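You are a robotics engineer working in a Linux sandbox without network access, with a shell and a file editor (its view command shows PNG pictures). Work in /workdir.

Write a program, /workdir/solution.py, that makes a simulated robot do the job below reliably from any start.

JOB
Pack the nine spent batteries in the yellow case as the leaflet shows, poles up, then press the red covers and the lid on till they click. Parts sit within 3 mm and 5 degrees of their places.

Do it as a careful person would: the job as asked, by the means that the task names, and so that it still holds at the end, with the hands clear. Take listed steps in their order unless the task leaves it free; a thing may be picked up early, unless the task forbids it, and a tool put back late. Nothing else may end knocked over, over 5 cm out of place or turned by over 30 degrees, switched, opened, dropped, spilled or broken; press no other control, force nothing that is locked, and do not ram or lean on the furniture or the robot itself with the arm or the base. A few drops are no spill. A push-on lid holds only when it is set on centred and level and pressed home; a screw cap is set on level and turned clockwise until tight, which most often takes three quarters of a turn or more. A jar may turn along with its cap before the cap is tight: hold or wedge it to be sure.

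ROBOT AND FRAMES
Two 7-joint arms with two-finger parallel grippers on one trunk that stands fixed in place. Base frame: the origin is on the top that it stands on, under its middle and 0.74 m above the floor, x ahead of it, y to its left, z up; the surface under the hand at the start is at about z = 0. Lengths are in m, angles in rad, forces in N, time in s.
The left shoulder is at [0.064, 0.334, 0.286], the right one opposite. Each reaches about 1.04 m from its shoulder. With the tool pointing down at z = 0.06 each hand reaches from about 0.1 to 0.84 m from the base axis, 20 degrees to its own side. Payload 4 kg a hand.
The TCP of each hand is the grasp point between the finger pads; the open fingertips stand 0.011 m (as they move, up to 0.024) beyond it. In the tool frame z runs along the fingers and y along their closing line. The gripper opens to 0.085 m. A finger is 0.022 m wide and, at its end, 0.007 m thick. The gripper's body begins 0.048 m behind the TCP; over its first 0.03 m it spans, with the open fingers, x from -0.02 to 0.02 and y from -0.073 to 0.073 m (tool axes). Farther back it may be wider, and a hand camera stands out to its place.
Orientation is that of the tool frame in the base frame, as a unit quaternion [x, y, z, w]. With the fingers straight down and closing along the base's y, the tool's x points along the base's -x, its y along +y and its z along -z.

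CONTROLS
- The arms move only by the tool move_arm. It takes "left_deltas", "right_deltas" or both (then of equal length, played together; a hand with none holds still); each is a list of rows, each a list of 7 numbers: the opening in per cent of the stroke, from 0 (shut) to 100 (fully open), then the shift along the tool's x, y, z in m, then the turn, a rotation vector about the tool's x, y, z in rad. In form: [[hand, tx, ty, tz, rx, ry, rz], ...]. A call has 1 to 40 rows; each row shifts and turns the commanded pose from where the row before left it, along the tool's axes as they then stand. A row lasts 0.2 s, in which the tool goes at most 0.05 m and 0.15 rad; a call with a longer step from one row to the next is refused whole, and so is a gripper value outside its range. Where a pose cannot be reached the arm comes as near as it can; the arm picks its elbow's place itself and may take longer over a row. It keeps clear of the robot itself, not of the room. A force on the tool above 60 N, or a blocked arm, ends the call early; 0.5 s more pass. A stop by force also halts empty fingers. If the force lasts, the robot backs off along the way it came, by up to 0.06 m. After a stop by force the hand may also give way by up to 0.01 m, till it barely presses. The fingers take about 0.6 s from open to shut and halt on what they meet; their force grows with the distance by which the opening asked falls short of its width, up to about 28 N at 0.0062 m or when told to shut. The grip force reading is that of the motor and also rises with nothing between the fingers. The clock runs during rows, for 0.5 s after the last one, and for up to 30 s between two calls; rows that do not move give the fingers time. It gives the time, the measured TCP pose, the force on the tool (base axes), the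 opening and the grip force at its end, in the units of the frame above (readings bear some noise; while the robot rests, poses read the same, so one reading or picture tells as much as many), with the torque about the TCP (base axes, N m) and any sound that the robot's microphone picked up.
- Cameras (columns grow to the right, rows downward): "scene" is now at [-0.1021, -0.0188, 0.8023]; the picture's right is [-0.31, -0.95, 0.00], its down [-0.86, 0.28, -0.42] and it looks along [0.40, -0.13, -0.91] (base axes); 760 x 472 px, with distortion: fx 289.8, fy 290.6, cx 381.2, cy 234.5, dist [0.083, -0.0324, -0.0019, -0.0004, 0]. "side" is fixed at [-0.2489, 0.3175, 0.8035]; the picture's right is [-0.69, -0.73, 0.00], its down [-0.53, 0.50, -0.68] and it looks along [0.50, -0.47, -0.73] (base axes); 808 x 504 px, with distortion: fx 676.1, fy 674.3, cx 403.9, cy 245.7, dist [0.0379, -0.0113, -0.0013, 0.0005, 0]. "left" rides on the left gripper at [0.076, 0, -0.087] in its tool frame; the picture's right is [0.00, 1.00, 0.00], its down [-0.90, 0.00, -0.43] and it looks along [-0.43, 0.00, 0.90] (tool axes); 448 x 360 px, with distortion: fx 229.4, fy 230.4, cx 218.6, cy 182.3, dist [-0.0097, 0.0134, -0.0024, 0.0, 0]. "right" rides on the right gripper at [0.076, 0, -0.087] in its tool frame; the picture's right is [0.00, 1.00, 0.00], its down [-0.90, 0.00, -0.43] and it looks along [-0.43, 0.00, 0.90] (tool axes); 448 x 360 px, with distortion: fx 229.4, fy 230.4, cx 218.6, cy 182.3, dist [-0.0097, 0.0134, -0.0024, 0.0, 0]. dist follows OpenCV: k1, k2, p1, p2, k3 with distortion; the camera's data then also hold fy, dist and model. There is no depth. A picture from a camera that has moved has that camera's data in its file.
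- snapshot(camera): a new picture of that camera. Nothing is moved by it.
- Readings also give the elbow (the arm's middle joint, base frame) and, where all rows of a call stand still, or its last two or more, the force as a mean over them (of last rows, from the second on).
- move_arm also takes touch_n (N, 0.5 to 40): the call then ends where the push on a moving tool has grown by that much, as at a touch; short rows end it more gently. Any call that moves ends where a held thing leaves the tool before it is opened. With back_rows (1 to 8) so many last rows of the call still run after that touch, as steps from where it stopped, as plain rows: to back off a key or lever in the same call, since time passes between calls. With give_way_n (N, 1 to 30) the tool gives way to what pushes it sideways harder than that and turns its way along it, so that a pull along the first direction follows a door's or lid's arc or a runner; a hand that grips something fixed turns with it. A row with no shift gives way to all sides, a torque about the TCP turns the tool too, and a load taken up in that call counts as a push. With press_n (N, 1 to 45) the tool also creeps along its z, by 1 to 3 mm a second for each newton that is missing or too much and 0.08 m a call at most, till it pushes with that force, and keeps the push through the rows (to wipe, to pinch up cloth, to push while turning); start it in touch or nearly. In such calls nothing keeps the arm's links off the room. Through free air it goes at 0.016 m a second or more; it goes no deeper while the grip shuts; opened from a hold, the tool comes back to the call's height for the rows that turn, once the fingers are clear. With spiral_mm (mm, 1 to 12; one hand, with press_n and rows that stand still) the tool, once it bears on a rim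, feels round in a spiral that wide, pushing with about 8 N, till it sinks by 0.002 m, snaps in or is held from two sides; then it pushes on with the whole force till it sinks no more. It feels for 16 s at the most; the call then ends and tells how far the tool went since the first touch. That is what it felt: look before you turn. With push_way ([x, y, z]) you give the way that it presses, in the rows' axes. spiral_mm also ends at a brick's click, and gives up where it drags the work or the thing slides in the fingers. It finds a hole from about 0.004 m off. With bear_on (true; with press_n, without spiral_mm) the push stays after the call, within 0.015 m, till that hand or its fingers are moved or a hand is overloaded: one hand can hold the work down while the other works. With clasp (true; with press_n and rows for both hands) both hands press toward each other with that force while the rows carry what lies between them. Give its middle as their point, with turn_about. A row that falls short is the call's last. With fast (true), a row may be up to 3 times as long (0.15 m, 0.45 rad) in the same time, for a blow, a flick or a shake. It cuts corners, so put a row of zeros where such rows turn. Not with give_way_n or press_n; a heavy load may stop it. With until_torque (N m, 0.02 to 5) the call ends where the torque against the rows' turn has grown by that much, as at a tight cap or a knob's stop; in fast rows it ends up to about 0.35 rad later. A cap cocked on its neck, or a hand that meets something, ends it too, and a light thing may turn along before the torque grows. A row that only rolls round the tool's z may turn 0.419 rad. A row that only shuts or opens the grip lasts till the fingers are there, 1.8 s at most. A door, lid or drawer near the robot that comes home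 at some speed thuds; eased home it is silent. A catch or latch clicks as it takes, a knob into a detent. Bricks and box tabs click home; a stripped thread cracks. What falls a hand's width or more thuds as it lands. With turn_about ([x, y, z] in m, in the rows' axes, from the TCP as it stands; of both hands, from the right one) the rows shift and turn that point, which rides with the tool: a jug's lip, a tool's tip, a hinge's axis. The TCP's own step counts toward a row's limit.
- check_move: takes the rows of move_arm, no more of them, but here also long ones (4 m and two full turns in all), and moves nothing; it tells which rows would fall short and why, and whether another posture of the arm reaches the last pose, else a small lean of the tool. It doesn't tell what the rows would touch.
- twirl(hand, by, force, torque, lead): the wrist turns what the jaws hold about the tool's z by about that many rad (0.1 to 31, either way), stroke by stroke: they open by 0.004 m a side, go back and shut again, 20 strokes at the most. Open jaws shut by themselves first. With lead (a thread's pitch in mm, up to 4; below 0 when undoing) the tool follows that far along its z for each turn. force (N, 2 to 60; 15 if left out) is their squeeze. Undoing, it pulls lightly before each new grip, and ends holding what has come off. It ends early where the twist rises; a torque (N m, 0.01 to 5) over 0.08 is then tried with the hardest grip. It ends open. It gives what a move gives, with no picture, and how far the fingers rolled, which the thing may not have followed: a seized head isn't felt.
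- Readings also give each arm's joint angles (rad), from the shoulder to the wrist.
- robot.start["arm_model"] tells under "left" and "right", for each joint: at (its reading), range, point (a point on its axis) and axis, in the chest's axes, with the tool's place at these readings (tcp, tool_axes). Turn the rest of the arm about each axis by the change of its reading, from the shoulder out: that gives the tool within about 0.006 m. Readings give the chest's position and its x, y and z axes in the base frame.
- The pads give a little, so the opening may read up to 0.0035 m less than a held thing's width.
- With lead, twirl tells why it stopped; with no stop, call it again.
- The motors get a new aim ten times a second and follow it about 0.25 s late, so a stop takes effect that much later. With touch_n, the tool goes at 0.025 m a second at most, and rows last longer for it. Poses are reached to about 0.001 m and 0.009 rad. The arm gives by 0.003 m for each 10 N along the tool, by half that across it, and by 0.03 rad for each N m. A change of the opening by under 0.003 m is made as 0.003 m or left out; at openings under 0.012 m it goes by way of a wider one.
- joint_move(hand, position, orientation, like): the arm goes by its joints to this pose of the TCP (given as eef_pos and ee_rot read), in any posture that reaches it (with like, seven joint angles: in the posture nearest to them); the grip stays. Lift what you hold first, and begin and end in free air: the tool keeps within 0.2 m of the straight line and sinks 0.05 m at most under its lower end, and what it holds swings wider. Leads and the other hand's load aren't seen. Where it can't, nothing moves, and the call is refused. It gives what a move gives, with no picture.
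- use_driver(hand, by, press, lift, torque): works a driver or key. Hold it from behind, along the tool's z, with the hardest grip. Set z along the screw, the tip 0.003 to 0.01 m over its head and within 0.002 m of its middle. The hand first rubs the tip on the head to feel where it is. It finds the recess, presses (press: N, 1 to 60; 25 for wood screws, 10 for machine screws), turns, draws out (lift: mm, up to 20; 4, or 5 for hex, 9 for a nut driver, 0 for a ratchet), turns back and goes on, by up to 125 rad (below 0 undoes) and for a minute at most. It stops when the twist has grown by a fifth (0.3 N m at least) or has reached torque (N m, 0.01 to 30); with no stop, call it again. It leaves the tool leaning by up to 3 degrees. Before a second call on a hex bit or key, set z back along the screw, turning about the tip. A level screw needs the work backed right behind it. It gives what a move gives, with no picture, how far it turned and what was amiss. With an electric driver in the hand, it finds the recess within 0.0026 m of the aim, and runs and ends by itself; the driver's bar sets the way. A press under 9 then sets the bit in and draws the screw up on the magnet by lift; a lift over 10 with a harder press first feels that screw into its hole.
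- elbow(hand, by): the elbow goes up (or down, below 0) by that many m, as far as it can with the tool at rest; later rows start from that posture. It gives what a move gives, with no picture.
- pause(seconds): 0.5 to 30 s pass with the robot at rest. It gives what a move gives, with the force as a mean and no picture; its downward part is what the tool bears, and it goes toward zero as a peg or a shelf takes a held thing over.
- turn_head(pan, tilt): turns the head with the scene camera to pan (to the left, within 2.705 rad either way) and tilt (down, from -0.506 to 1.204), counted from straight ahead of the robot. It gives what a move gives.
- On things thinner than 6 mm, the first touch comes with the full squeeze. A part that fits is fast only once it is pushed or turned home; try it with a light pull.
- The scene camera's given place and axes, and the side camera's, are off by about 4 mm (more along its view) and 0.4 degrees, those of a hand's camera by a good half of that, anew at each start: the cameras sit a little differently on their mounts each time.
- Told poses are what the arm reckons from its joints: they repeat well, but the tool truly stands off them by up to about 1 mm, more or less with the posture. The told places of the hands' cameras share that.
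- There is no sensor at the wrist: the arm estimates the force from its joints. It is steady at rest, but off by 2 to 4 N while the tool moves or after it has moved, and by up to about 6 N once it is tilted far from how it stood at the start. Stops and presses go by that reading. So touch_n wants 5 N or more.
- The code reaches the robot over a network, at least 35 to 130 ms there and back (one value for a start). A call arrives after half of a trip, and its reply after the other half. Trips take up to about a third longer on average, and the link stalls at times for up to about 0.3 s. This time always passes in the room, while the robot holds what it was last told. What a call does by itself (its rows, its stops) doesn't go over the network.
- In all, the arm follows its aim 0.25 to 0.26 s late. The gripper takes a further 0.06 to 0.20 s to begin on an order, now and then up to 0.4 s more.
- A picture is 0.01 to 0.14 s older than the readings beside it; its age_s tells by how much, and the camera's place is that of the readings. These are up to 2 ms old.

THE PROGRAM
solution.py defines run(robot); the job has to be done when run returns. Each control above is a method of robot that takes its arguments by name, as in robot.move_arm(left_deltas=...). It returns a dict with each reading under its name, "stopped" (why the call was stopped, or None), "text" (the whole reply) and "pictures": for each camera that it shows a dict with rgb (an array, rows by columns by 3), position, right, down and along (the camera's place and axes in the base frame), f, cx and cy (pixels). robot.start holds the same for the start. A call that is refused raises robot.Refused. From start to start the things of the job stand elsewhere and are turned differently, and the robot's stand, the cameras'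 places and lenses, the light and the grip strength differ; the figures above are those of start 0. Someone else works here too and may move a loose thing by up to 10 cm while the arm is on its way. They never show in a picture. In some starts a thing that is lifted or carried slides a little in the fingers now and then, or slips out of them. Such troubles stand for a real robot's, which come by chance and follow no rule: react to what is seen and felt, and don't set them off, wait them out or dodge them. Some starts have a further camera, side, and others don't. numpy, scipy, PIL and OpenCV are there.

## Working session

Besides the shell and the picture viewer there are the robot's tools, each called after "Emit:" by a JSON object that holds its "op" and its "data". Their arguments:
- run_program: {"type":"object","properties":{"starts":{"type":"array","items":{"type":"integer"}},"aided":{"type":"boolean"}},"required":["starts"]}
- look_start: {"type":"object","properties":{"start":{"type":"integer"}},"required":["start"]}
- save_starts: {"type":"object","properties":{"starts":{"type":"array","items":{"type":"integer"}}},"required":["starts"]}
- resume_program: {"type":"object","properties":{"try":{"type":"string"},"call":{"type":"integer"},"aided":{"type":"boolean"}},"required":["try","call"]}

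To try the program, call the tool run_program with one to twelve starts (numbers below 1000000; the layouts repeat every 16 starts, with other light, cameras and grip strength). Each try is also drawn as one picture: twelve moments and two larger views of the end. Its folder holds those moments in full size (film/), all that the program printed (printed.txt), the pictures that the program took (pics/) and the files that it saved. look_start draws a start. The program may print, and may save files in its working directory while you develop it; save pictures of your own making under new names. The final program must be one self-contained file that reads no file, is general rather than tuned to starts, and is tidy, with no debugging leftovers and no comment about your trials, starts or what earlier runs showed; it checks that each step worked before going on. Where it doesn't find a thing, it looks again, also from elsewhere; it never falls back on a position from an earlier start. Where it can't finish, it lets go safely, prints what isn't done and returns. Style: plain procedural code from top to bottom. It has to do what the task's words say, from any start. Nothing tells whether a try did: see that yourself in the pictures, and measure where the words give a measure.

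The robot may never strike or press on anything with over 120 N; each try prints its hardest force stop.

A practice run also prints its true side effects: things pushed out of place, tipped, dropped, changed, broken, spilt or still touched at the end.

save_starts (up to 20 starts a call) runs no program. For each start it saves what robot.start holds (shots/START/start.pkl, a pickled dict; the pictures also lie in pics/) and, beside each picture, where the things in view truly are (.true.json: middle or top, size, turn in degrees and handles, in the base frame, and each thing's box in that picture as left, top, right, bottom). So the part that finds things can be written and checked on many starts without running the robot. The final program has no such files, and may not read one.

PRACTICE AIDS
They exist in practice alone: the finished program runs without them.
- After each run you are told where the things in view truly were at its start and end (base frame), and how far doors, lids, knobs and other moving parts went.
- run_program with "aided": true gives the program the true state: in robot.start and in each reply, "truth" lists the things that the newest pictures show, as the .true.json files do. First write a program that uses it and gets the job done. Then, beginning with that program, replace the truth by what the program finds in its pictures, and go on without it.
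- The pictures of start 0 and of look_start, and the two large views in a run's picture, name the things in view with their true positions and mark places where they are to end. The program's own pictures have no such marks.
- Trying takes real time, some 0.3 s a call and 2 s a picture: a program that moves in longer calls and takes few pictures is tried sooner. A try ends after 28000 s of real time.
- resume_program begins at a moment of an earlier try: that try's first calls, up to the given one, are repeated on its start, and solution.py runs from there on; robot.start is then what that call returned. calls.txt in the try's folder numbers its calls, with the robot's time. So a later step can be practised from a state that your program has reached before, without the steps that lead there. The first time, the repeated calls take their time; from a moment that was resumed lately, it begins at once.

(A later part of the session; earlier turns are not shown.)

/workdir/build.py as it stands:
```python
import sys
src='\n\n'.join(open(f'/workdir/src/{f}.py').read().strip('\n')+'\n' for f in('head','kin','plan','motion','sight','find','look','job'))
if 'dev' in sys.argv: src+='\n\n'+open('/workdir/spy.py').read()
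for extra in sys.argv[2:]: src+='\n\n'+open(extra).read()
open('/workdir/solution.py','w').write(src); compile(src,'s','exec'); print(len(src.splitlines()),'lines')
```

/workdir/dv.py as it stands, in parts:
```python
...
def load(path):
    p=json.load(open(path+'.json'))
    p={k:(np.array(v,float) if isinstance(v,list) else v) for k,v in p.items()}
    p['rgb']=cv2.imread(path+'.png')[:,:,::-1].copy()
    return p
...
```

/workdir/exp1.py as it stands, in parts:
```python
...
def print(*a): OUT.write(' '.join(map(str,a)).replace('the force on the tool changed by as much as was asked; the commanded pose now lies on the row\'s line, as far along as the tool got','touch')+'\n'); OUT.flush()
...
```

Emit:
{"op": "run_program", "data": {"starts": [2000,2001,2002,2003,2004,2005,2006,2007,2008,2009,2010,2011]}}

```text
start 2000: the program ran to its end; ended at 651 s after 407 calls; force stops 0; side effects: none; picture: runs/033_start2000/film.png
truly, at the start (base frame, m): battery case middle [0.234, -0.097, 0.017], turned -86.0 degrees; large round battery middle [0.11, 0.103, 0.031], turned -165.0 degrees; large round battery middle [0.218, 0.164, 0.031], turned -66.0 degrees; large round battery middle [0.324, 0.18, 0.031], turned -179.0 degrees; medium round battery middle [0.395, 0.075, 0.025], turned -170.0 degrees; medium round battery middle [0.439, 0.169, 0.025], turned 140.0 degrees; block battery middle [0.119, -0.192, 0.024], turned -102.0 degrees; block battery middle [0.339, -0.417, 0.024], turned 126.0 degrees; block battery middle [0.213, -0.335, 0.024], turned -127.0 degrees; block battery middle [0.351, -0.35, 0.024], turned 132.0 degrees; pole cover middle [0.39, -0.257, 0.007], turned 70.0 degrees; pole cover middle [0.05, -0.242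, 0.007], turned 112.0 degrees; pole cover middle [0.327, -0.258, 0.007], turned -14.0 degrees; pole cover middle [0.284, -0.311, 0.007], turned 80.0 degrees; battery case lid middle [0.389, -0.095, 0.043], turned -94.0 degrees; battery leaflet middle [0.577, -0.105, 0.133], turned -90.0 degrees
truly, at the end (base frame, m): battery case middle [0.234, -0.097, 0.017], turned -86.0 degrees; large round battery middle [0.258, -0.054, 0.039], turned 138.0 degrees; large round battery middle [0.261, -0.101, 0.039], turned -62.0 degrees; large round battery middle [0.254, -0.007, 0.039], turned 155.0 degrees; medium round battery middle [0.264, -0.144, 0.033], turned -136.0 degrees; medium round battery middle [0.267, -0.184, 0.033], turned 84.0 degrees; block battery middle [0.198, -0.072, 0.032], turned -86.0 degrees; block battery middle [0.206, -0.183, 0.032], turned 94.0 degrees; block battery middle [0.202, -0.128, 0.032], turned -86.0 degrees; block battery middle [0.193, -0.015, 0.032], turned -86.0 degrees; pole cover middle [0.202, -0.128, 0.053], turned 94.0 degrees; pole cover middle [0.206, -0.183, 0.053], turned -86.0 degrees; pole cover middle [0.198, -0.072, 0.053], turned -86.0 degrees; pole cover middle [0.193, -0.015, 0.053], turned 94.0 degrees; battery case lid middle [0.234, -0.097, 0.059], turned -86.0 degrees

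start 2001: the program ran to its end; ended at 713 s after 446 calls; force stops 0; side effects: none; picture: runs/033_start2001/film.png
truly, at the start (base frame, m): battery case middle [0.302, -0.48, 0.017], turned -89.0 degrees; large round battery middle [0.311, -0.312, 0.031], turned -25.0 degrees; large round battery middle [0.337, -0.223, 0.031], turned 87.0 degrees; large round battery middle [0.23, -0.284, 0.031], turned -169.0 degrees; medium round battery middle [0.466, -0.288, 0.025], turned 166.0 degrees; medium round battery middle [0.114, -0.409, 0.025], turned -115.0 degrees; block battery middle [0.397, -0.728, 0.024], turned -118.0 degrees; block battery middle [0.101, -0.562, 0.024], turned -6.0 degrees; block battery middle [0.331, -0.695, 0.024], turned -3.0 degrees; block battery middle [0.448, -0.676, 0.024], turned -100.0 degrees; pole cover middle [0.431, -0.624, 0.007], turned 128.0 degrees; pole cover middle [0.148, -0.659, 0.007], turned 35.0 degrees; pole cover middle [0.513, -0.755, 0.007], turned 166.0 degrees; pole cover middle [0.252, -0.669, 0.007], turned -64.0 degrees; battery case lid middle [0.443, -0.455, 0.043], turned -90.0 degrees; centring cone middle [0.428, 0.02, 0.027], turned -90.0 degrees
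truly, at the end (base frame, m): battery case middle [0.302, -0.48, 0.017], turned -89.0 degrees; large round battery middle [0.329, -0.486, 0.039], turned -69.0 degrees; large round battery middle [0.328, -0.391, 0.039], turned 57.0 degrees; large round battery middle [0.328, -0.439, 0.039], turned 116.0 degrees; medium round battery middle [0.33, -0.529, 0.033], turned 106.0 degrees; medium round battery middle [0.33, -0.569, 0.033], turned -160.0 degrees; block battery middle [0.268, -0.451, 0.032], turned -89.0 degrees; block battery middle [0.269, -0.564, 0.032], turned -90.0 degrees; block battery middle [0.268, -0.507, 0.032], turned 91.0 degrees; block battery middle [0.267, -0.396, 0.032], turned 90.0 degrees; pole cover middle [0.268, -0.507, 0.053], turned 91.0 degrees; pole cover middle [0.268, -0.451, 0.053], turned 91.0 degrees; pole cover middle [0.269, -0.564, 0.053], turned 90.0 degrees; pole cover middle [0.267, -0.396, 0.053], turned 90.0 degrees; battery case lid middle [0.302, -0.48, 0.059], turned -89.0 degrees

start 2002: the program ran to its end; ended at 702 s after 419 calls; force stops 0; side effects: none; picture: runs/033_start2002/film.png
truly, at the start (base frame, m): battery case middle [0.3, -0.15, 0.017], turned -93.0 degrees; large round battery middle [0.213, 0.045, 0.031], turned -23.0 degrees; large round battery middle [0.367, 0.072, 0.031], turned 115.0 degrees; large round battery middle [0.215, 0.152, 0.031], turned -166.0 degrees; medium round battery middle [0.456, 0.126, 0.025], turned -40.0 degrees; medium round battery middle [0.297, 0.131, 0.025], turned 14.0 degrees; block battery middle [0.463, -0.403, 0.024], turned -82.0 degrees; block battery middle [0.097, -0.206, 0.024], turned -170.0 degrees; block battery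 middle [0.519, -0.481, 0.024], turned 147.0 degrees; block battery middle [0.252, -0.381, 0.024], turned -174.0 degrees; pole cover middle [0.334, -0.421, 0.007], turned -75.0 degrees; pole cover middle [0.188, -0.207, 0.007], turned -145.0 degrees; pole cover middle [0.436, -0.329, 0.007], turned 122.0 degrees; pole cover middle [0.145, -0.435, 0.007], turned 42.0 degrees; battery case lid middle [0.451, -0.16, 0.043], turned -91.0 degrees; battery leaflet middle [0.627, -0.155, 0.133], turned -90.0 degrees
truly, at the end (base frame, m): battery case middle [0.3, -0.149, 0.017], turned -93.0 degrees; large round battery middle [0.326, -0.157, 0.039], turned -71.0 degrees; large round battery middle [0.332, -0.063, 0.039], turned 126.0 degrees; large round battery middle [0.329, -0.11, 0.039], turned 130.0 degrees; medium round battery middle [0.323, -0.201, 0.033], turned -14.0 degrees; medium round battery middle [0.321, -0.241, 0.033], turned 11.0 degrees; block battery middle [0.271, -0.064, 0.032], turned -94.0 degrees; block battery middle [0.264, -0.176, 0.032], turned -93.0 degrees; block battery middle [0.261, -0.231, 0.032], turned 86.0 degrees; block battery middle [0.267, -0.12, 0.032], turned -94.0 degrees; pole cover middle [0.264, -0.176, 0.053], turned 86.0 degrees; pole cover middle [0.271, -0.064, 0.053], turned -94.0 degrees; pole cover middle [0.267, -0.12, 0.053], turned 87.0 degrees; pole cover middle [0.261, -0.231, 0.053], turned 86.0 degrees; battery case lid middle [0.3, -0.149, 0.059], turned -93.0 degrees

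start 2003: the program ran to its end; ended at 588 s after 374 calls; force stops 0; side effects: none; picture: runs/033_start2003/film.png
truly, at the start (base frame, m): battery case middle [0.238, -0.105, 0.017], turned -90.0 degrees; large round battery middle [0.112, 0.17, 0.031], turned -11.0 degrees; large round battery middle [0.206, 0.129, 0.031], turned 153.0 degrees; large round battery middle [0.27, 0.096, 0.031], turned 125.0 degrees; medium round battery middle [0.104, -0.097, 0.025], turned 116.0 degrees; medium round battery middle [0.394, 0.121, 0.025], turned 121.0 degrees; block battery middle [0.404, -0.33, 0.024], turned -106.0 degrees; block battery middle [0.331, -0.335, 0.024], turned 74.0 degrees; block battery middle [0.228, -0.401, 0.024], turned 77.0 degrees; block battery middle [0.24, -0.348, 0.024], turned -91.0 degrees; pole cover middle [0.134, -0.17, 0.007], turned 169.0 degrees; pole cover middle [0.156, -0.383, 0.007], turned -75.0 degrees; pole cover middle [0.447, -0.383, 0.007], turned -65.0 degrees; pole cover middle [0.351, -0.394, 0.007], turned 78.0 degrees; battery case lid middle [0.38, -0.072, 0.043], turned -87.0 degrees; battery leaflet middle [0.569, -0.094, 0.133], turned -90.0 degrees
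truly, at the end (base frame, m): battery case middle [0.238, -0.105, 0.017], turned -90.0 degrees; large round battery middle [0.265, -0.112, 0.039], turned -57.0 degrees; large round battery middle [0.265, -0.064, 0.039], turned 108.0 degrees; large round battery middle [0.265, -0.016, 0.039], turned 110.0 degrees; medium round battery middle [0.265, -0.195, 0.033], turned 116.0 degrees; medium round battery middle [0.265, -0.155, 0.033], turned 92.0 degrees; block battery middle [0.204, -0.021, 0.032], turned -90.0 degrees; block battery middle [0.204, -0.076, 0.032], turned 90.0 degrees; block battery middle [0.204, -0.189, 0.032], turned 90.0 degrees; block battery middle [0.205, -0.133, 0.032], turned -90.0 degrees; pole cover middle [0.204, -0.021, 0.053], turned -90.0 degrees; pole cover middle [0.204, -0.189, 0.053], turned -90.0 degrees; pole cover middle [0.204, -0.076, 0.053], turned -90.0 degrees; pole cover middle [0.205, -0.133, 0.053], turned 90.0 degrees; battery case lid middle [0.238, -0.105, 0.059], turned -90.0 degrees

start 2004: the program ran to its end; ended at 822 s after 496 calls; force stops 0; side effects: none; picture: runs/033_start2004/film.png
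truly, at the start (base frame, m): battery case middle [0.236, -0.08, 0.017], turned -91.0 degrees; large round battery middle [0.123, 0.209, 0.031], turned 18.0 degrees; large round battery middle [0.402, 0.143, 0.031], turned -51.0 degrees; large round battery middle [0.299, 0.111, 0.031], turned -79.0 degrees; medium round battery middle [0.106, 0.051, 0.025], turned 161.0 degrees; medium round battery middle [0.084, -0.021, 0.025], turned 27.0 degrees; block battery middle [0.282, -0.248, 0.024], turned -66.0 degrees; block battery middle [0.205, -0.312, 0.024], turned 13.0 degrees; block battery middle [0.276, -0.386, 0.024], turned 17.0 degrees; block battery middle [0.374, -0.257, 0.024], turned -62.0 degrees; pole cover middle [0.135, -0.196, 0.007], turned -153.0 degrees; pole cover middle [0.443, -0.345, 0.007], turned 123.0 degrees; pole cover middle [0.35, -0.314, 0.007], turned -105.0 degrees; pole cover middle [0.548, -0.37, 0.007], turned -3.0 degrees; battery case lid middle [0.4, -0.095, 0.043], turned -88.0 degrees; battery leaflet middle [0.577, -0.105, 0.133], turned -90.0 degrees
truly, at the end (base frame, m): battery case middle [0.236, -0.08, 0.017], turned -91.0 degrees; large round battery middle [0.263, -0.086, 0.039], turned 92.0 degrees; large round battery middle [0.264, -0.039, 0.039], turned -53.0 degrees; large round battery middle [0.266, 0.007, 0.039], turned -80.0 degrees; medium round battery middle [0.262, -0.13, 0.033], turned 174.0 degrees; medium round battery middle [0.261, -0.17, 0.033], turned 100.0 degrees; block battery middle [0.203, -0.051, 0.032], turned -91.0 degrees; block battery middle [0.201, -0.107, 0.032], turned 88.0 degrees; block battery middle [0.201, -0.163, 0.032], turned -92.0 degrees; block battery middle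 [0.204, 0.005, 0.032], turned -92.0 degrees; pole cover middle [0.203, -0.051, 0.053], turned -91.0 degrees; pole cover middle [0.204, 0.005, 0.053], turned -92.0 degrees; pole cover middle [0.201, -0.107, 0.053], turned 88.0 degrees; pole cover middle [0.201, -0.163, 0.053], turned -92.0 degrees; battery case lid middle [0.236, -0.08, 0.059], turned -92.0 degrees

start 2005: the program ran to its end; ended at 682 s after 418 calls; force stops 0; side effects: none; picture: runs/033_start2005/film.png
truly, at the start (base frame, m): battery case middle [0.241, -0.1, 0.017], turned -88.0 degrees; large round battery middle [0.081, -0.116, 0.031], turned 138.0 degrees; large round battery middle [0.149, 0.077, 0.031], turned 141.0 degrees; large round battery middle [0.364, 0.091, 0.031], turned -112.0 degrees; medium round battery middle [0.371, 0.188, 0.025], turned -66.0 degrees; medium round battery middle [0.306, 0.168, 0.025], turned -67.0 degrees; block battery middle [0.197, -0.279, 0.024], turned 27.0 degrees; block battery middle [0.266, -0.341, 0.024], turned -26.0 degrees; block battery middle [0.149, -0.335, 0.024], turned 47.0 degrees; block battery middle [0.247, -0.255, 0.024], turned -17.0 degrees; pole cover middle [0.21, 0.055, 0.007], turned -97.0 degrees; pole cover middle [0.336, -0.321, 0.007], turned -157.0 degrees; pole cover middle [0.123, -0.176, 0.007], turned 24.0 degrees; pole cover middle [0.499, -0.368, 0.007], turned -61.0 degrees; battery case lid middle [0.386, -0.108, 0.043], turned -89.0 degrees; battery leaflet middle [0.577, -0.105, 0.133], turned -90.0 degrees
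truly, at the end (base frame, m): battery case middle [0.241, -0.1, 0.017], turned -88.0 degrees; large round battery middle [0.269, -0.105, 0.039], turned 170.0 degrees; large round battery middle [0.266, -0.057, 0.039], turned 128.0 degrees; large round battery middle [0.264, -0.011, 0.039], turned -125.0 degrees; medium round battery middle [0.27, -0.149, 0.033], turned -139.0 degrees; medium round battery middle [0.271, -0.189, 0.033], turned -26.0 degrees; block battery middle [0.208, -0.129, 0.032], turned 92.0 degrees; block battery middle [0.206, -0.074, 0.032], turned -88.0 degrees; block battery middle [0.21, -0.185, 0.032], turned 92.0 degrees; block battery middle [0.203, -0.017, 0.032], turned -88.0 degrees; pole cover middle [0.206, -0.074, 0.053], turned -88.0 degrees; pole cover middle [0.208, -0.129, 0.053], turned -88.0 degrees; pole cover middle [0.203, -0.017, 0.053], turned 91.0 degrees; pole cover middle [0.21, -0.185, 0.053], turned -88.0 degrees; battery case lid middle [0.241, -0.1, 0.059], turned -88.0 degrees

start 2006: the program ran to its end; ended at 705 s after 438 calls; force stops 0; side effects: none; picture: runs/033_start2006/film.png
truly, at the start (base frame, m): battery case middle [0.242, -0.1, 0.017], turned -90.0 degrees; large round battery middle [0.05, -0.112, 0.031], turned -172.0 degrees; large round battery middle [0.478, 0.153, 0.031], turned 100.0 degrees; large round battery middle [0.392, 0.098, 0.031], turned 145.0 degrees; medium round battery middle [0.285, 0.131, 0.025], turned -2.0 degrees; medium round battery middle [0.059, 0.066, 0.025], turned -72.0 degrees; block battery middle [0.253, -0.262, 0.024], turned 14.0 degrees; block battery middle [0.303, -0.299, 0.024], turned 100.0 degrees; block battery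 middle [0.431, -0.421, 0.024], turned -84.0 degrees; block battery middle [0.147, -0.076, 0.024], turned 73.0 degrees; pole cover middle [0.225, -0.325, 0.007], turned 74.0 degrees; pole cover middle [-0.012, -0.237, 0.007], turned -15.0 degrees; pole cover middle [0.36, -0.289, 0.007], turned -135.0 degrees; pole cover middle [0.284, -0.416, 0.007], turned -27.0 degrees; battery case lid middle [0.396, -0.066, 0.043], turned -93.0 degrees; battery leaflet middle [0.577, -0.105, 0.133], turned -90.0 degrees
truly, at the end (base frame, m): battery case middle [0.242, -0.1, 0.017], turned -90.0 degrees; large round battery middle [0.269, -0.107, 0.039], turned -127.0 degrees; large round battery middle [0.268, -0.059, 0.039], turned 55.0 degrees; large round battery middle [0.268, -0.012, 0.039], turned 130.0 degrees; medium round battery middle [0.269, -0.151, 0.033], turned -46.0 degrees; medium round battery middle [0.269, -0.19, 0.033], turned -72.0 degrees; block battery middle [0.208, -0.016, 0.032], turned 90.0 degrees; block battery middle [0.208, -0.072, 0.032], turned 90.0 degrees; block battery middle [0.208, -0.185, 0.032], turned -90.0 degrees; block battery middle [0.208, -0.129, 0.032], turned 90.0 degrees; pole cover middle [0.208, -0.072, 0.053], turned 90.0 degrees; pole cover middle [0.208, -0.129, 0.053], turned 90.0 degrees; pole cover middle [0.208, -0.016, 0.053], turned -90.0 degrees; pole cover middle [0.208, -0.185, 0.053], turned -90.0 degrees; battery case lid middle [0.242, -0.1, 0.059], turned -90.0 degrees

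start 2007: the program ran to its end; ended at 636 s after 384 calls; force stops 0; side effects: none; picture: runs/033_start2007/film.png
truly, at the start (base frame, m): battery case middle [0.234, -0.085, 0.017], turned -93.0 degrees; large round battery middle [0.387, 0.1, 0.031], turned -135.0 degrees; large round battery middle [0.098, 0.049, 0.031], turned 121.0 degrees; large round battery middle [0.109, -0.106, 0.031], turned 109.0 degrees; medium round battery middle [0.43, 0.202, 0.025], turned 108.0 degrees; medium round battery middle [0.251, 0.155, 0.025], turned -119.0 degrees; block battery middle [0.267, -0.326, 0.024], turned 4.0 degrees; block battery middle [0.382, -0.35, 0.024], turned -123.0 degrees; block battery middle [0.13, -0.236, 0.024], turned -166.0 degrees; block battery middle [0.485, -0.348, 0.024], turned -125.0 degrees; pole cover middle [0.382, -0.401, 0.007], turned -165.0 degrees; pole cover middle [0.151, -0.381, 0.007], turned -18.0 degrees; pole cover middle [0.197, -0.327, 0.007], turned 67.0 degrees; pole cover middle [0.248, -0.269, 0.007], turned 135.0 degrees; battery case lid middle [0.387, -0.151, 0.043], turned -89.0 degrees; battery leaflet middle [0.577, -0.105, 0.133], turned -90.0 degrees
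truly, at the end (base frame, m): battery case middle [0.234, -0.085, 0.017], turned -94.0 degrees; large round battery middle [0.263, -0.046, 0.039], turned 176.0 degrees; large round battery middle [0.261, -0.093, 0.039], turned 162.0 degrees; large round battery middle [0.266, 0.001, 0.039], turned 151.0 degrees; medium round battery middle [0.255, -0.176, 0.033], turned 15.0 degrees; medium round battery middle [0.258, -0.136, 0.033], turned -107.0 degrees; block battery middle [0.199, -0.11, 0.032], turned 86.0 degrees; block battery middle [0.206, 0.001, 0.032], turned -93.0 degrees; block battery middle [0.196, -0.167, 0.032], turned -93.0 degrees; block battery middle [0.203, -0.055, 0.032], turned -94.0 degrees; pole cover middle [0.199, -0.11, 0.053], turned 86.0 degrees; pole cover middle [0.196, -0.167, 0.053], turned -93.0 degrees; pole cover middle [0.203, -0.055, 0.053], turned 86.0 degrees; pole cover middle [0.206, 0.001, 0.053], turned 86.0 degrees; battery case lid middle [0.234, -0.085, 0.059], turned -94.0 degrees

start 2008: the program ran to its end; ended at 1015 s after 573 calls; force stops 0; side effects: none; picture: runs/033_start2008/film.png
truly, at the start (base frame, m): battery case middle [0.251, -0.073, 0.017], turned -89.0 degrees; large round battery middle [0.365, 0.118, 0.031], turned 81.0 degrees; large round battery middle [0.123, 0.029, 0.031], turned -116.0 degrees; large round battery middle [0.305, 0.175, 0.031], turned 75.0 degrees; medium round battery middle [0.299, 0.086, 0.025], turned -14.0 degrees; medium round battery middle [0.484, 0.156, 0.025], turned 30.0 degrees; block battery middle [0.079, -0.087, 0.024], turned -73.0 degrees; block battery middle [0.215, -0.347, 0.024], turned 95.0 degrees; block battery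 middle [0.379, -0.304, 0.024], turned -67.0 degrees; block battery middle [0.12, -0.201, 0.024], turned -19.0 degrees; pole cover middle [0.293, -0.396, 0.007], turned -30.0 degrees; pole cover middle [0.235, -0.24, 0.007], turned 129.0 degrees; pole cover middle [0.434, -0.289, 0.007], turned 78.0 degrees; pole cover middle [0.07, -0.179, 0.007], turned -165.0 degrees; battery case lid middle [0.393, -0.105, 0.043], turned -90.0 degrees; battery leaflet middle [0.577, -0.105, 0.133], turned -90.0 degrees
truly, at the end (base frame, m): battery case middle [0.254, -0.076, 0.017], turned -91.0 degrees; large round battery middle [0.282, 0.011, 0.039], turned 98.0 degrees; large round battery middle [0.281, -0.036, 0.039], turned -158.0 degrees; large round battery middle [0.281, -0.082, 0.039], turned 90.0 degrees; medium round battery middle [0.28, -0.126, 0.033], turned -15.0 degrees; medium round battery middle [0.28, -0.166, 0.033], turned -8.0 degrees; block battery middle [0.22, -0.049, 0.032], turned -91.0 degrees; block battery middle [0.22, -0.16, 0.032], turned 89.0 degrees; block battery middle [0.22, 0.008, 0.032], turned -91.0 degrees; block battery middle [0.22, -0.104, 0.032], turned -91.0 degrees; pole cover middle [0.22, -0.16, 0.053], turned -91.0 degrees; pole cover middle [0.22, -0.049, 0.053], turned 89.0 degrees; pole cover middle [0.22, 0.008, 0.053], turned 89.0 degrees; pole cover middle [0.22, -0.104, 0.053], turned -91.0 degrees; battery case lid middle [0.254, -0.076, 0.059], turned -91.0 degrees

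start 2009: the program ran to its end; ended at 617 s after 380 calls; force stops 0; side effects: none; picture: runs/033_start2009/film.png
truly, at the start (base frame, m): battery case middle [0.301, -0.104, 0.017], turned -89.0 degrees; large round battery middle [0.325, 0.106, 0.031], turned 118.0 degrees; large round battery middle [0.218, -0.278, 0.031], turned 62.0 degrees; large round battery middle [0.12, 0.011, 0.031], turned 80.0 degrees; medium round battery middle [0.188, -0.188, 0.025], turned -152.0 degrees; medium round battery middle [0.439, 0.115, 0.025], turned 150.0 degrees; block battery middle [0.358, -0.283, 0.024], turned 5.0 degrees; block battery middle [0.458, -0.405, 0.024], turned -165.0 degrees; block battery middle [0.256, -0.359, 0.024], turned -49.0 degrees; block battery middle [0.364, -0.362, 0.024], turned 45.0 degrees; pole cover middle [0.535, -0.377, 0.007], turned -33.0 degrees; pole cover middle [0.15, -0.341, 0.007], turned -58.0 degrees; pole cover middle [0.204, -0.396, 0.007], turned 91.0 degrees; pole cover middle [0.471, -0.293, 0.007], turned 22.0 degrees; battery case lid middle [0.443, -0.105, 0.043], turned -90.0 degrees; battery leaflet middle [0.627, -0.105, 0.133], turned -90.0 degrees
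truly, at the end (base frame, m): battery case middle [0.301, -0.104, 0.017], turned -89.0 degrees; large round battery middle [0.328, -0.109, 0.039], turned 119.0 degrees; large round battery middle [0.327, -0.015, 0.039], turned 78.0 degrees; large round battery middle [0.326, -0.062, 0.039], turned 141.0 degrees; medium round battery middle [0.328, -0.193, 0.033], turned -137.0 degrees; medium round battery middle [0.328, -0.153, 0.033], turned 105.0 degrees; block battery middle [0.265, -0.02, 0.032], turned 91.0 degrees; block battery middle [0.267, -0.132, 0.032], turned 91.0 degrees; block battery middle [0.268, -0.188, 0.032], turned -89.0 degrees; block battery middle [0.267, -0.076, 0.032], turned 91.0 degrees; pole cover middle [0.268, -0.188, 0.053], turned 91.0 degrees; pole cover middle [0.267, -0.076, 0.053], turned -89.0 degrees; pole cover middle [0.267, -0.132, 0.053], turned 91.0 degrees; pole cover middle [0.265, -0.02, 0.053], turned 90.0 degrees; battery case lid middle [0.301, -0.104, 0.059], turned -89.0 degrees

start 2010: the program ran to its end; ended at 816 s after 481 calls; force stops 0; side effects: none; picture: runs/033_start2010/film.png
truly, at the start (base frame, m): battery case middle [0.289, -0.164, 0.017], turned -93.0 degrees; large round battery middle [0.373, 0.097, 0.031], turned 164.0 degrees; large round battery middle [0.166, 0.037, 0.031], turned 50.0 degrees; large round battery middle [0.364, 0.016, 0.031], turned 34.0 degrees; medium round battery middle [0.186, -0.09, 0.025], turned -30.0 degrees; medium round battery middle [0.213, 0.156, 0.025], turned -40.0 degrees; block battery middle [0.147, -0.151, 0.024], turned 59.0 degrees; block battery middle [0.237, -0.368, 0.024], turned -8.0 degrees; block battery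 middle [0.316, -0.342, 0.024], turned 147.0 degrees; block battery middle [0.194, -0.48, 0.024], turned 85.0 degrees; pole cover middle [0.171, -0.377, 0.007], turned 144.0 degrees; pole cover middle [0.111, -0.21, 0.007], turned 46.0 degrees; pole cover middle [0.381, -0.345, 0.007], turned -21.0 degrees; pole cover middle [0.391, -0.456, 0.007], turned -137.0 degrees; battery case lid middle [0.443, -0.176, 0.043], turned -87.0 degrees; battery leaflet middle [0.625, -0.16, 0.133], turned -90.0 degrees
truly, at the end (base frame, m): battery case middle [0.289, -0.164, 0.017], turned -93.0 degrees; large round battery middle [0.318, -0.124, 0.039], turned 177.0 degrees; large round battery middle [0.32, -0.078, 0.039], turned 2.0 degrees; large round battery middle [0.316, -0.171, 0.039], turned 30.0 degrees; medium round battery middle [0.312, -0.255, 0.033], turned 12.0 degrees; medium round battery middle [0.314, -0.216, 0.033], turned -90.0 degrees; block battery middle [0.26, -0.078, 0.032], turned 87.0 degrees; block battery middle [0.254, -0.191, 0.032], turned -93.0 degrees; block battery middle [0.256, -0.134, 0.032], turned 88.0 degrees; block battery middle [0.252, -0.246, 0.032], turned 87.0 degrees; pole cover middle [0.252, -0.246, 0.053], turned 87.0 degrees; pole cover middle [0.254, -0.191, 0.053], turned 88.0 degrees; pole cover middle [0.26, -0.078, 0.053], turned 87.0 degrees; pole cover middle [0.256, -0.134, 0.053], turned -92.0 degrees; battery case lid middle [0.289, -0.164, 0.059], turned -93.0 degrees

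start 2011: the program ran to its end; ended at 634 s after 372 calls; force stops 0; side effects: none; picture: runs/033_start2011/film.png
truly, at the start (base frame, m): battery case middle [0.234, -0.079, 0.017], turned -85.0 degrees; large round battery middle [0.08, -0.136, 0.031], turned 99.0 degrees; large round battery middle [0.372, 0.13, 0.031], turned -126.0 degrees; large round battery middle [0.152, 0.152, 0.031], turned 80.0 degrees; medium round battery middle [0.43, 0.106, 0.025], turned -162.0 degrees; medium round battery middle [0.264, 0.087, 0.025], turned 3.0 degrees; block battery middle [0.168, -0.252, 0.024], turned 25.0 degrees; block battery middle [0.242, -0.262, 0.024], turned 106.0 degrees; block battery middle [0.33, -0.352, 0.024], turned -117.0 degrees; block battery middle [0.193, -0.347, 0.024], turned -71.0 degrees; pole cover middle [0.239, -0.325, 0.007], turned 0.0 degrees; pole cover middle [0.434, -0.38, 0.007], turned -11.0 degrees; pole cover middle [0.347, -0.421, 0.007], turned -70.0 degrees; pole cover middle [0.393, -0.309, 0.007], turned -57.0 degrees; battery case lid middle [0.393, -0.105, 0.043], turned -90.0 degrees; battery leaflet middle [0.577, -0.105, 0.133], turned -90.0 degrees
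truly, at the end (base frame, m): battery case middle [0.234, -0.079, 0.017], turned -85.0 degrees; large round battery middle [0.258, -0.036, 0.039], turned 104.0 degrees; large round battery middle [0.262, -0.083, 0.039], turned -136.0 degrees; large round battery middle [0.254, 0.011, 0.039], turned 70.0 degrees; medium round battery middle [0.265, -0.126, 0.033], turned -172.0 degrees; medium round battery middle [0.269, -0.167, 0.033], turned 22.0 degrees; block battery middle [0.203, -0.11, 0.032], turned 95.0 degrees; block battery middle [0.193, 0.002, 0.032], turned 95.0 degrees; block battery middle [0.198, -0.055, 0.032], turned -85.0 degrees; block battery middle [0.208, -0.166, 0.032], turned -85.0 degrees; pole cover middle [0.203, -0.11, 0.053], turned -85.0 degrees; pole cover middle [0.193, 0.002, 0.053], turned 95.0 degrees; pole cover middle [0.208, -0.166, 0.053], turned -85.0 degrees; pole cover middle [0.198, -0.055, 0.053], turned -85.0 degrees; battery case lid middle [0.234, -0.079, 0.059], turned -85.0 degrees
```

```bash
cd /workdir && ls runs/033_start2008; head -5 runs/033_start2008/calls.txt | cut -c1-200; grep -c . runs/033_start2008/calls.txt; grep -i -E "snap[^s]|click|thud|left the tool" runs/033_start2008/calls.txt | cut -c1-220 | head -20; cat runs/033_start2008/printed.txt; ls runs/033_start2008/film
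```

```text
calls.txt
film
film.png
pics
printed.txt
solution.py
1 0.1 s snapshot
2 0.2 s snapshot
3 1.6 s turn_head
4 1.6 s snapshot
5 3.1 s turn_head
573
00_0s.png
01_26s.png
02_65s.png
03_103s.png
04_182s.png
05_255s.png
06_343s.png
07_480s.png
08_594s.png
09_702s.png
10_869s.png
11_1015s.png
```

View /workdir/runs/033_start2008/film.png

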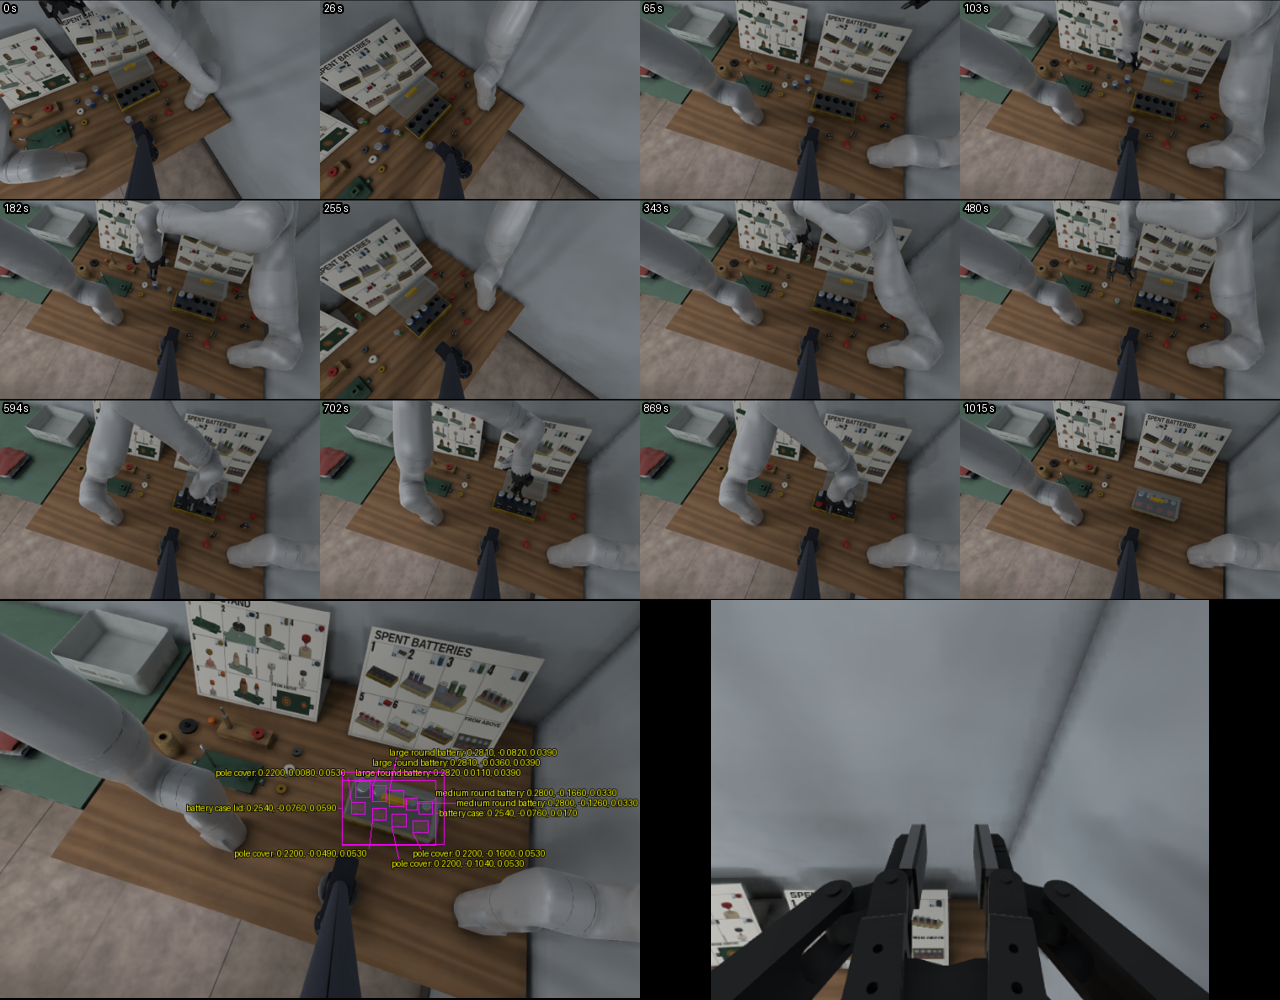

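```bash
cd /workdir && ls runs/033_start2008/pics | head -6; ls runs/033_start2008/pics | wc -l; cat runs/033_start2008/pics/$(ls runs/033_start2008/pics | grep json | tail -1) | head -c 700; echo; python3 - <<'EOF'
import glob
for d in sorted(glob.glob('runs/033_*'))[8:9]:
    s=''.join({'snapshot':'S','move_arm':'m','joint_move':'J','turn_head':'h'}[l.split()[3]] for l in open(d+'/calls.txt'))
    print(d,s)
EOF
```

```text
000_left.json
000_left.png
000_right.json
000_right.png
000_scene.json
000_scene.png
298
{"position": [0.2543, -0.151, 0.2763], "right": [-0.9999, 0.0114, -0.0043], "down": [0.0084, 0.9022, 0.4312], "along": [0.0088, 0.4311, -0.9023], "f": 229.4, "cx": 218.6, "cy": 182.3, "fy": 230.4, "dist": [-0.0097, 0.0134, -0.0024, 0.0, 0], "model": "radial", "age_s": 0.016}
runs/033_start2008 SShShShSmmJJJhShShSJJmSJmSJmSJJmSJJJJmSJmSJmSJmSJmSJmSmJmSmSmSmmJmSmmmmmmmSmJmSmSmSmmJmSmmmmmmmSmJmSmSmSmmJmSmmmmmSmJmSmSmSmmmmJmSJmSJJJmSJhShShSJJmSJmSJJmSJmSmJmSmSmSmmJmSmmmmmSJmSJJJJmSJJmSJJmSJmSJmSJJJJmSJmSJmSmJJJmSmSmSmmJmmmmmmJmSJmSJmSJmJJmSmSmSmmJJJJJJmmmmJJmSJmSJmSJmSJmSJmSmJmSmSmSmmJmSmmmmmSmJmSmSmSmmJmSmmmmmSJJmJJmSmSmSmmJmSmmmmmSmJmSmSmSmmJmSmmmmmSmJmSmSmSmmJJmSJmSJJmSJJmSJJmSJmSJmSJmSJmmmmmmJmSJmSJmSJmSmJmSmSmSmmJmSmmmmmmmSJJmJJmSmSmSmmJJmSmmmmmmmmSJJmJJmSmSmSmmJmSmmmmmmmmSmJmSmSmSmmJmSmmmmmmSmJmSmSmJmSJmSJJJJmSmJmSmSmSmmJmSmmmmmmSJmSmJmSmSmSmmJmmmmmmmSJJ
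```

```bash
cd /workdir && cat > pat.py <<'EOF'
import glob,re,sys
for d in sorted(glob.glob(f'runs/{sys.argv[1]}_*')):
    s=''.join({'snapshot':'S','move_arm':'m','joint_move':'J','turn_head':'h'}[l.split()[3]] for l in open(d+'/calls.txt'))
    s=re.sub('J+','J',s); s=s.replace('hShShS','H')
    s=s.replace('mSmSmSmmmmJ',' SLIP J')
    s=re.sub('mSmSmSmmJmSm{5,8}S','.',s); s=re.sub('mSmSmSmmJm{6,9}S',' LID ',s); s=re.sub('mSmSmSmmJm{4,6}(?=J)',' RELAY ',s)
    s=re.sub('(JmS)+',lambda m:f'L{len(m.group(0))//3}',s); s=re.sub(r'(Jm|m)?J\.','.',s)
    print(d[5:],s.replace('SSHmmJH',''))
EOF
python3 pat.py 033; cat > tops.py <<'EOF'
import glob,json,sys,cv2,numpy as np
ims=[]
for d in sorted(glob.glob(f'runs/{sys.argv[1]}_*')):
    best=None
    for f in sorted(glob.glob(d+'/pics/*.png'))[-14:-4]:
        if 'scene' in f or 'side' in f: continue
        im=cv2.imread(f); b,g,r=cv2.split(im.astype(np.float32)+6); red=((r/g>1.9)&(b/g>.7)).astype(np.uint8)
        n,_,st,c=cv2.connectedComponentsWithStats(red); k=np.flatnonzero(st[:,4]>150)[1:]
        j=json.load(open(f[:-3]+'json'))
        if len(k)>=4 and j['position'][2]>.24:
            sc=-j['along'][2]-np.linalg.norm(c[k].mean(0)-[224,150])/600
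            if best is None or sc>best[0]: best=(sc,im,c[k].mean(0),f)
    if best is None: print('none',d); continue
    im=cv2.resize(cv2.getRectSubPix(best[1],(260,260),tuple(best[2].clip(130,[318,230]).tolist())),(390,390),interpolation=cv2.INTER_CUBIC)
    im=(255*(im/255)**.7).astype(np.uint8); cv2.putText(im,d[9:]+' '+best[3][-13:-4],(3,16),0,.55,(0,255,255),2); ims.append(im)
while len(ims)%4: ims.append(ims[0]*0)
cv2.imwrite('v/a.png',np.vstack([np.hstack(ims[i:i+4]) for i in range(0,len(ims),4)]))
EOF
python3 tops.py 033
```

```text
033_start2000 L20............mJ RELAY L3.mJmmmL1mJ LID J
033_start2001 L34....mL1mSmL1mSmJ RELAY L3.........L1mJ LID J
033_start2002 L15..mJ SLIP L6......JmJ RELAY L3.....L1mJ LID J
033_start2003 L9............mJ RELAY L3.L1mJ LID J
033_start2004 L36.........JmL1mSm...mJ RELAY L3.L4mJ LID J
033_start2005 L9....mL1mSmJHL1....mJ RELAY L3....JmJ RELAY L3.L1mJ LID J
033_start2006 L26.......mJ SLIP L6...mJmmm...mJmmmL1mJ LID J
033_start2007 L18............JmL1mSm.L1mJ LID J
033_start2008 L10...mJ SLIP L3JHL4.L9mJ RELAY L3JmJ RELAY L6....mL1mSmSmmL8JmmmmmmL4....mL1mSmL3.L1mJ LID J
033_start2009 L10..........mJmmm..JmJ RELAY L3.L1mJ LID J
033_start2010 L35..mL1mSmL3......mJ RELAY L3.....mJmmmL1mJ LID J
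033_start2011 L9.............L4mJ LID J
none runs/033_start2003
```

View /workdir/v/a.png

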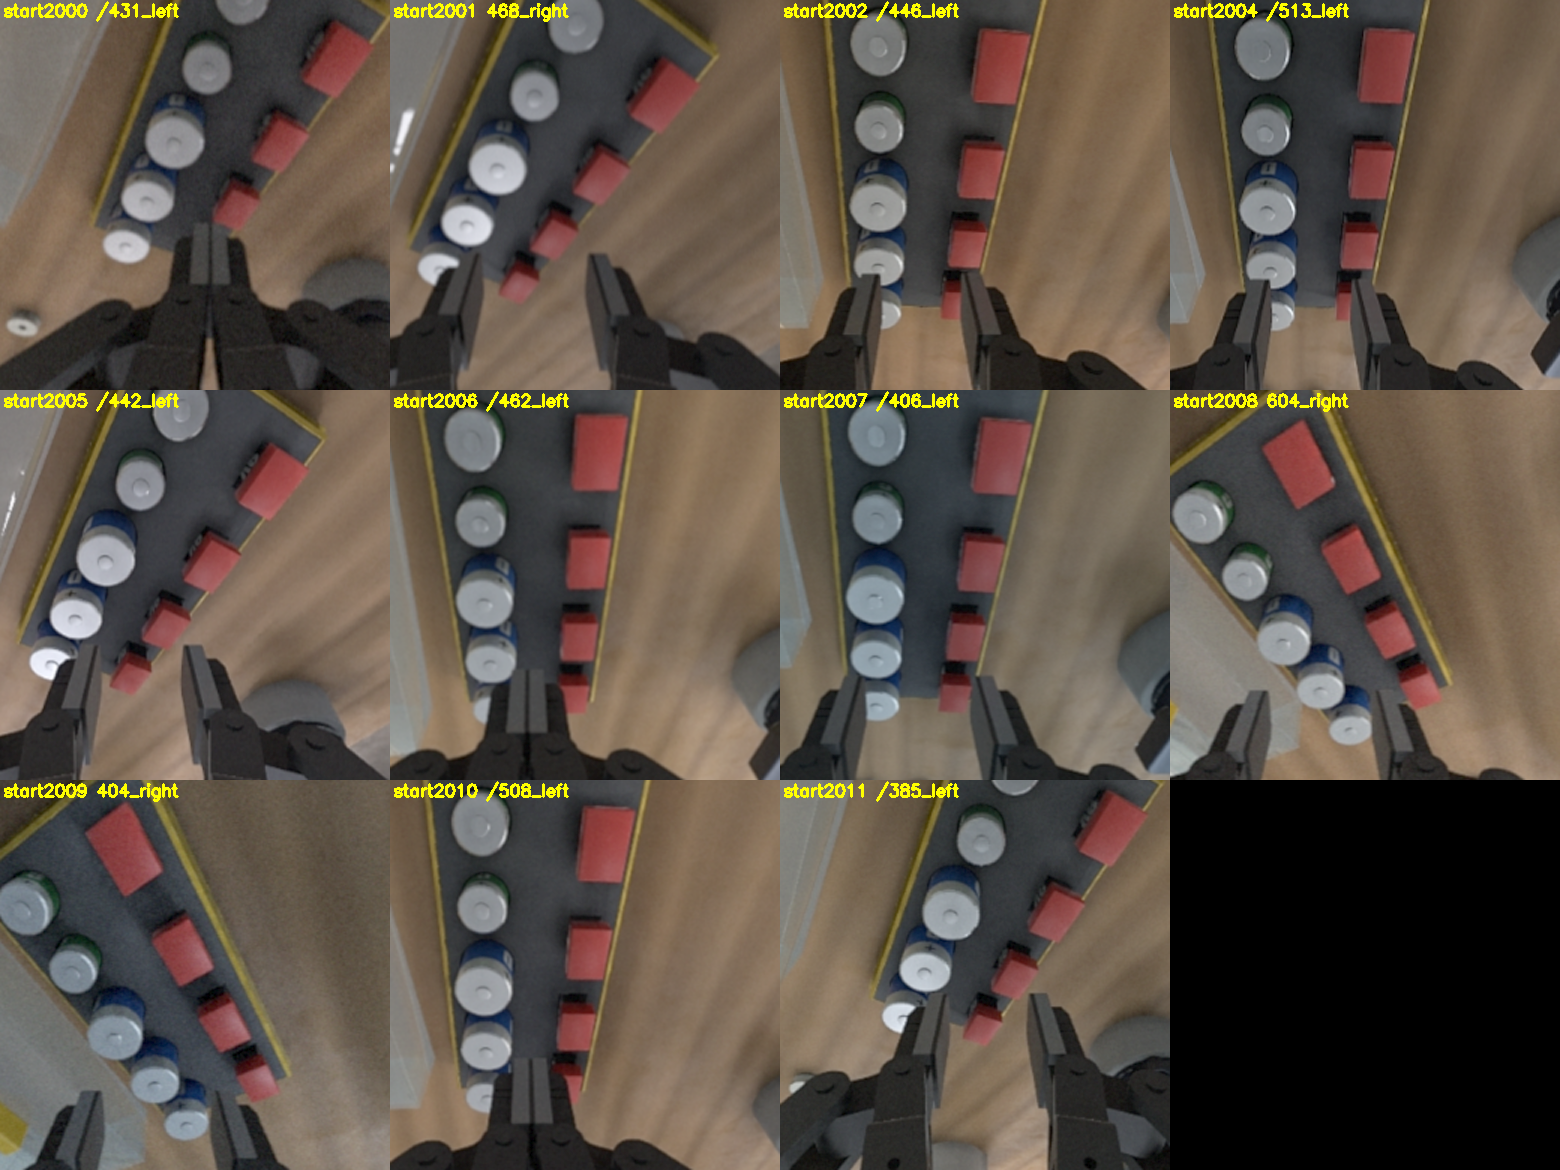

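```bash
cd /workdir && python3 build.py dev
```

```text
1860 lines
```

Emit:
{"op": "run_program", "data": {"starts": [2008,2001,2010], "aided": true}}

```text
start 2008: the program ran to its end; ended at 592 s after 374 calls; force stops 0; side effects: none; picture: runs/034_start2008/film.png
truly, at the start (base frame, m): battery case middle [0.251, -0.073, 0.017], turned -89.0 degrees; large round battery middle [0.365, 0.118, 0.031], turned 81.0 degrees; large round battery middle [0.123, 0.029, 0.031], turned -116.0 degrees; large round battery middle [0.305, 0.175, 0.031], turned 75.0 degrees; medium round battery middle [0.299, 0.086, 0.025], turned -14.0 degrees; medium round battery middle [0.484, 0.156, 0.025], turned 30.0 degrees; block battery middle [0.079, -0.087, 0.024], turned -73.0 degrees; block battery middle [0.215, -0.347, 0.024], turned 95.0 degrees; block battery middle [0.379, -0.304, 0.024], turned -67.0 degrees; block battery middle [0.12, -0.201, 0.024], turned -19.0 degrees; pole cover middle [0.293, -0.396, 0.007], turned -30.0 degrees; pole cover middle [0.235, -0.24, 0.007], turned 129.0 degrees; pole cover middle [0.434, -0.289, 0.007], turned 78.0 degrees; pole cover middle [0.07, -0.179, 0.007], turned -165.0 degrees; battery case lid middle [0.393, -0.105, 0.043], turned -90.0 degrees; battery leaflet middle [0.577, -0.105, 0.133], turned -90.0 degrees
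truly, at the end (base frame, m): battery case middle [0.251, -0.073, 0.017], turned -89.0 degrees; large round battery middle [0.277, -0.032, 0.039], turned 52.0 degrees; large round battery middle [0.275, 0.016, 0.039], turned -159.0 degrees; large round battery middle [0.278, -0.078, 0.039], turned 31.0 degrees; medium round battery middle [0.28, -0.163, 0.033], turned -57.0 degrees; medium round battery middle [0.279, -0.122, 0.033], turned -15.0 degrees; block battery middle [0.216, -0.046, 0.032], turned -89.0 degrees; block battery middle [0.219, -0.158, 0.032], turned 91.0 degrees; block battery middle [0.215, 0.01, 0.032], turned -89.0 degrees; block battery middle [0.217, -0.101, 0.032], turned -89.0 degrees; pole cover middle [0.219, -0.158, 0.053], turned -89.0 degrees; pole cover middle [0.215, 0.01, 0.053], turned 91.0 degrees; pole cover middle [0.217, -0.101, 0.053], turned 91.0 degrees; pole cover middle [0.216, -0.046, 0.053], turned -89.0 degrees; battery case lid middle [0.251, -0.073, 0.059], turned -89.0 degrees

start 2001: the program ran to its end; ended at 690 s after 441 calls; force stops 0; side effects: none; picture: runs/034_start2001/film.png
truly, at the start (base frame, m): battery case middle [0.302, -0.48, 0.017], turned -89.0 degrees; large round battery middle [0.311, -0.312, 0.031], turned -25.0 degrees; large round battery middle [0.337, -0.223, 0.031], turned 87.0 degrees; large round battery middle [0.23, -0.284, 0.031], turned -169.0 degrees; medium round battery middle [0.466, -0.288, 0.025], turned 166.0 degrees; medium round battery middle [0.114, -0.409, 0.025], turned -115.0 degrees; block battery middle [0.397, -0.728, 0.024], turned -118.0 degrees; block battery middle [0.101, -0.562, 0.024], turned -6.0 degrees; block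 battery middle [0.331, -0.695, 0.024], turned -3.0 degrees; block battery middle [0.448, -0.676, 0.024], turned -100.0 degrees; pole cover middle [0.431, -0.624, 0.007], turned 128.0 degrees; pole cover middle [0.148, -0.659, 0.007], turned 35.0 degrees; pole cover middle [0.513, -0.755, 0.007], turned 166.0 degrees; pole cover middle [0.252, -0.669, 0.007], turned -64.0 degrees; battery case lid middle [0.443, -0.455, 0.043], turned -90.0 degrees; centring cone middle [0.428, 0.02, 0.027], turned -90.0 degrees
truly, at the end (base frame, m): battery case middle [0.302, -0.48, 0.017], turned -89.0 degrees; large round battery middle [0.328, -0.391, 0.039], turned -39.0 degrees; large round battery middle [0.328, -0.439, 0.039], turned 57.0 degrees; large round battery middle [0.329, -0.486, 0.039], turned 86.0 degrees; medium round battery middle [0.329, -0.53, 0.033], turned 106.0 degrees; medium round battery middle [0.329, -0.569, 0.033], turned -114.0 degrees; block battery middle [0.268, -0.452, 0.032], turned -89.0 degrees; block battery middle [0.269, -0.564, 0.032], turned -89.0 degrees; block battery middle [0.268, -0.508, 0.032], turned 90.0 degrees; block battery middle [0.267, -0.396, 0.032], turned 90.0 degrees; pole cover middle [0.268, -0.508, 0.053], turned 90.0 degrees; pole cover middle [0.268, -0.452, 0.053], turned 91.0 degrees; pole cover middle [0.269, -0.564, 0.053], turned 91.0 degrees; pole cover middle [0.267, -0.396, 0.053], turned 90.0 degrees; battery case lid middle [0.302, -0.48, 0.059], turned -89.0 degrees

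start 2010: the program ran to its end; ended at 1237 s after 710 calls; force stops 0; side effects: none; picture: runs/034_start2010/film.png
truly, at the start (base frame, m): battery case middle [0.289, -0.164, 0.017], turned -93.0 degrees; large round battery middle [0.373, 0.097, 0.031], turned 164.0 degrees; large round battery middle [0.166, 0.037, 0.031], turned 50.0 degrees; large round battery middle [0.364, 0.016, 0.031], turned 34.0 degrees; medium round battery middle [0.186, -0.09, 0.025], turned -30.0 degrees; medium round battery middle [0.213, 0.156, 0.025], turned -40.0 degrees; block battery middle [0.147, -0.151, 0.024], turned 59.0 degrees; block battery middle [0.237, -0.368, 0.024], turned -8.0 degrees; block battery middle [0.316, -0.342, 0.024], turned 147.0 degrees; block battery middle [0.194, -0.48, 0.024], turned 85.0 degrees; pole cover middle [0.171, -0.377, 0.007], turned 144.0 degrees; pole cover middle [0.111, -0.21, 0.007], turned 46.0 degrees; pole cover middle [0.381, -0.345, 0.007], turned -21.0 degrees; pole cover middle [0.391, -0.456, 0.007], turned -137.0 degrees; battery case lid middle [0.443, -0.176, 0.043], turned -87.0 degrees; battery leaflet middle [0.625, -0.16, 0.133], turned -90.0 degrees
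truly, at the end (base frame, m): battery case middle [0.289, -0.164, 0.017], turned -93.0 degrees; large round battery middle [0.321, -0.078, 0.039], turned 176.0 degrees; large round battery middle [0.318, -0.124, 0.039], turned 3.0 degrees; large round battery middle [0.316, -0.171, 0.039], turned 57.0 degrees; medium round battery middle [0.314, -0.215, 0.033], turned -3.0 degrees; medium round battery middle [0.311, -0.255, 0.033], turned 126.0 degrees; block battery middle [0.257, -0.134, 0.032], turned 87.0 degrees; block battery middle [0.254, -0.191, 0.032], turned -93.0 degrees; block battery middle [0.259, -0.078, 0.032], turned -93.0 degrees; block battery middle [0.252, -0.247, 0.032], turned 87.0 degrees; pole cover middle [0.252, -0.247, 0.053], turned 87.0 degrees; pole cover middle [0.254, -0.191, 0.053], turned 87.0 degrees; pole cover middle [0.259, -0.078, 0.053], turned 87.0 degrees; pole cover middle [0.257, -0.134, 0.053], turned -93.0 degrees; battery case lid middle [0.289, -0.164, 0.059], turned -93.0 degrees
```

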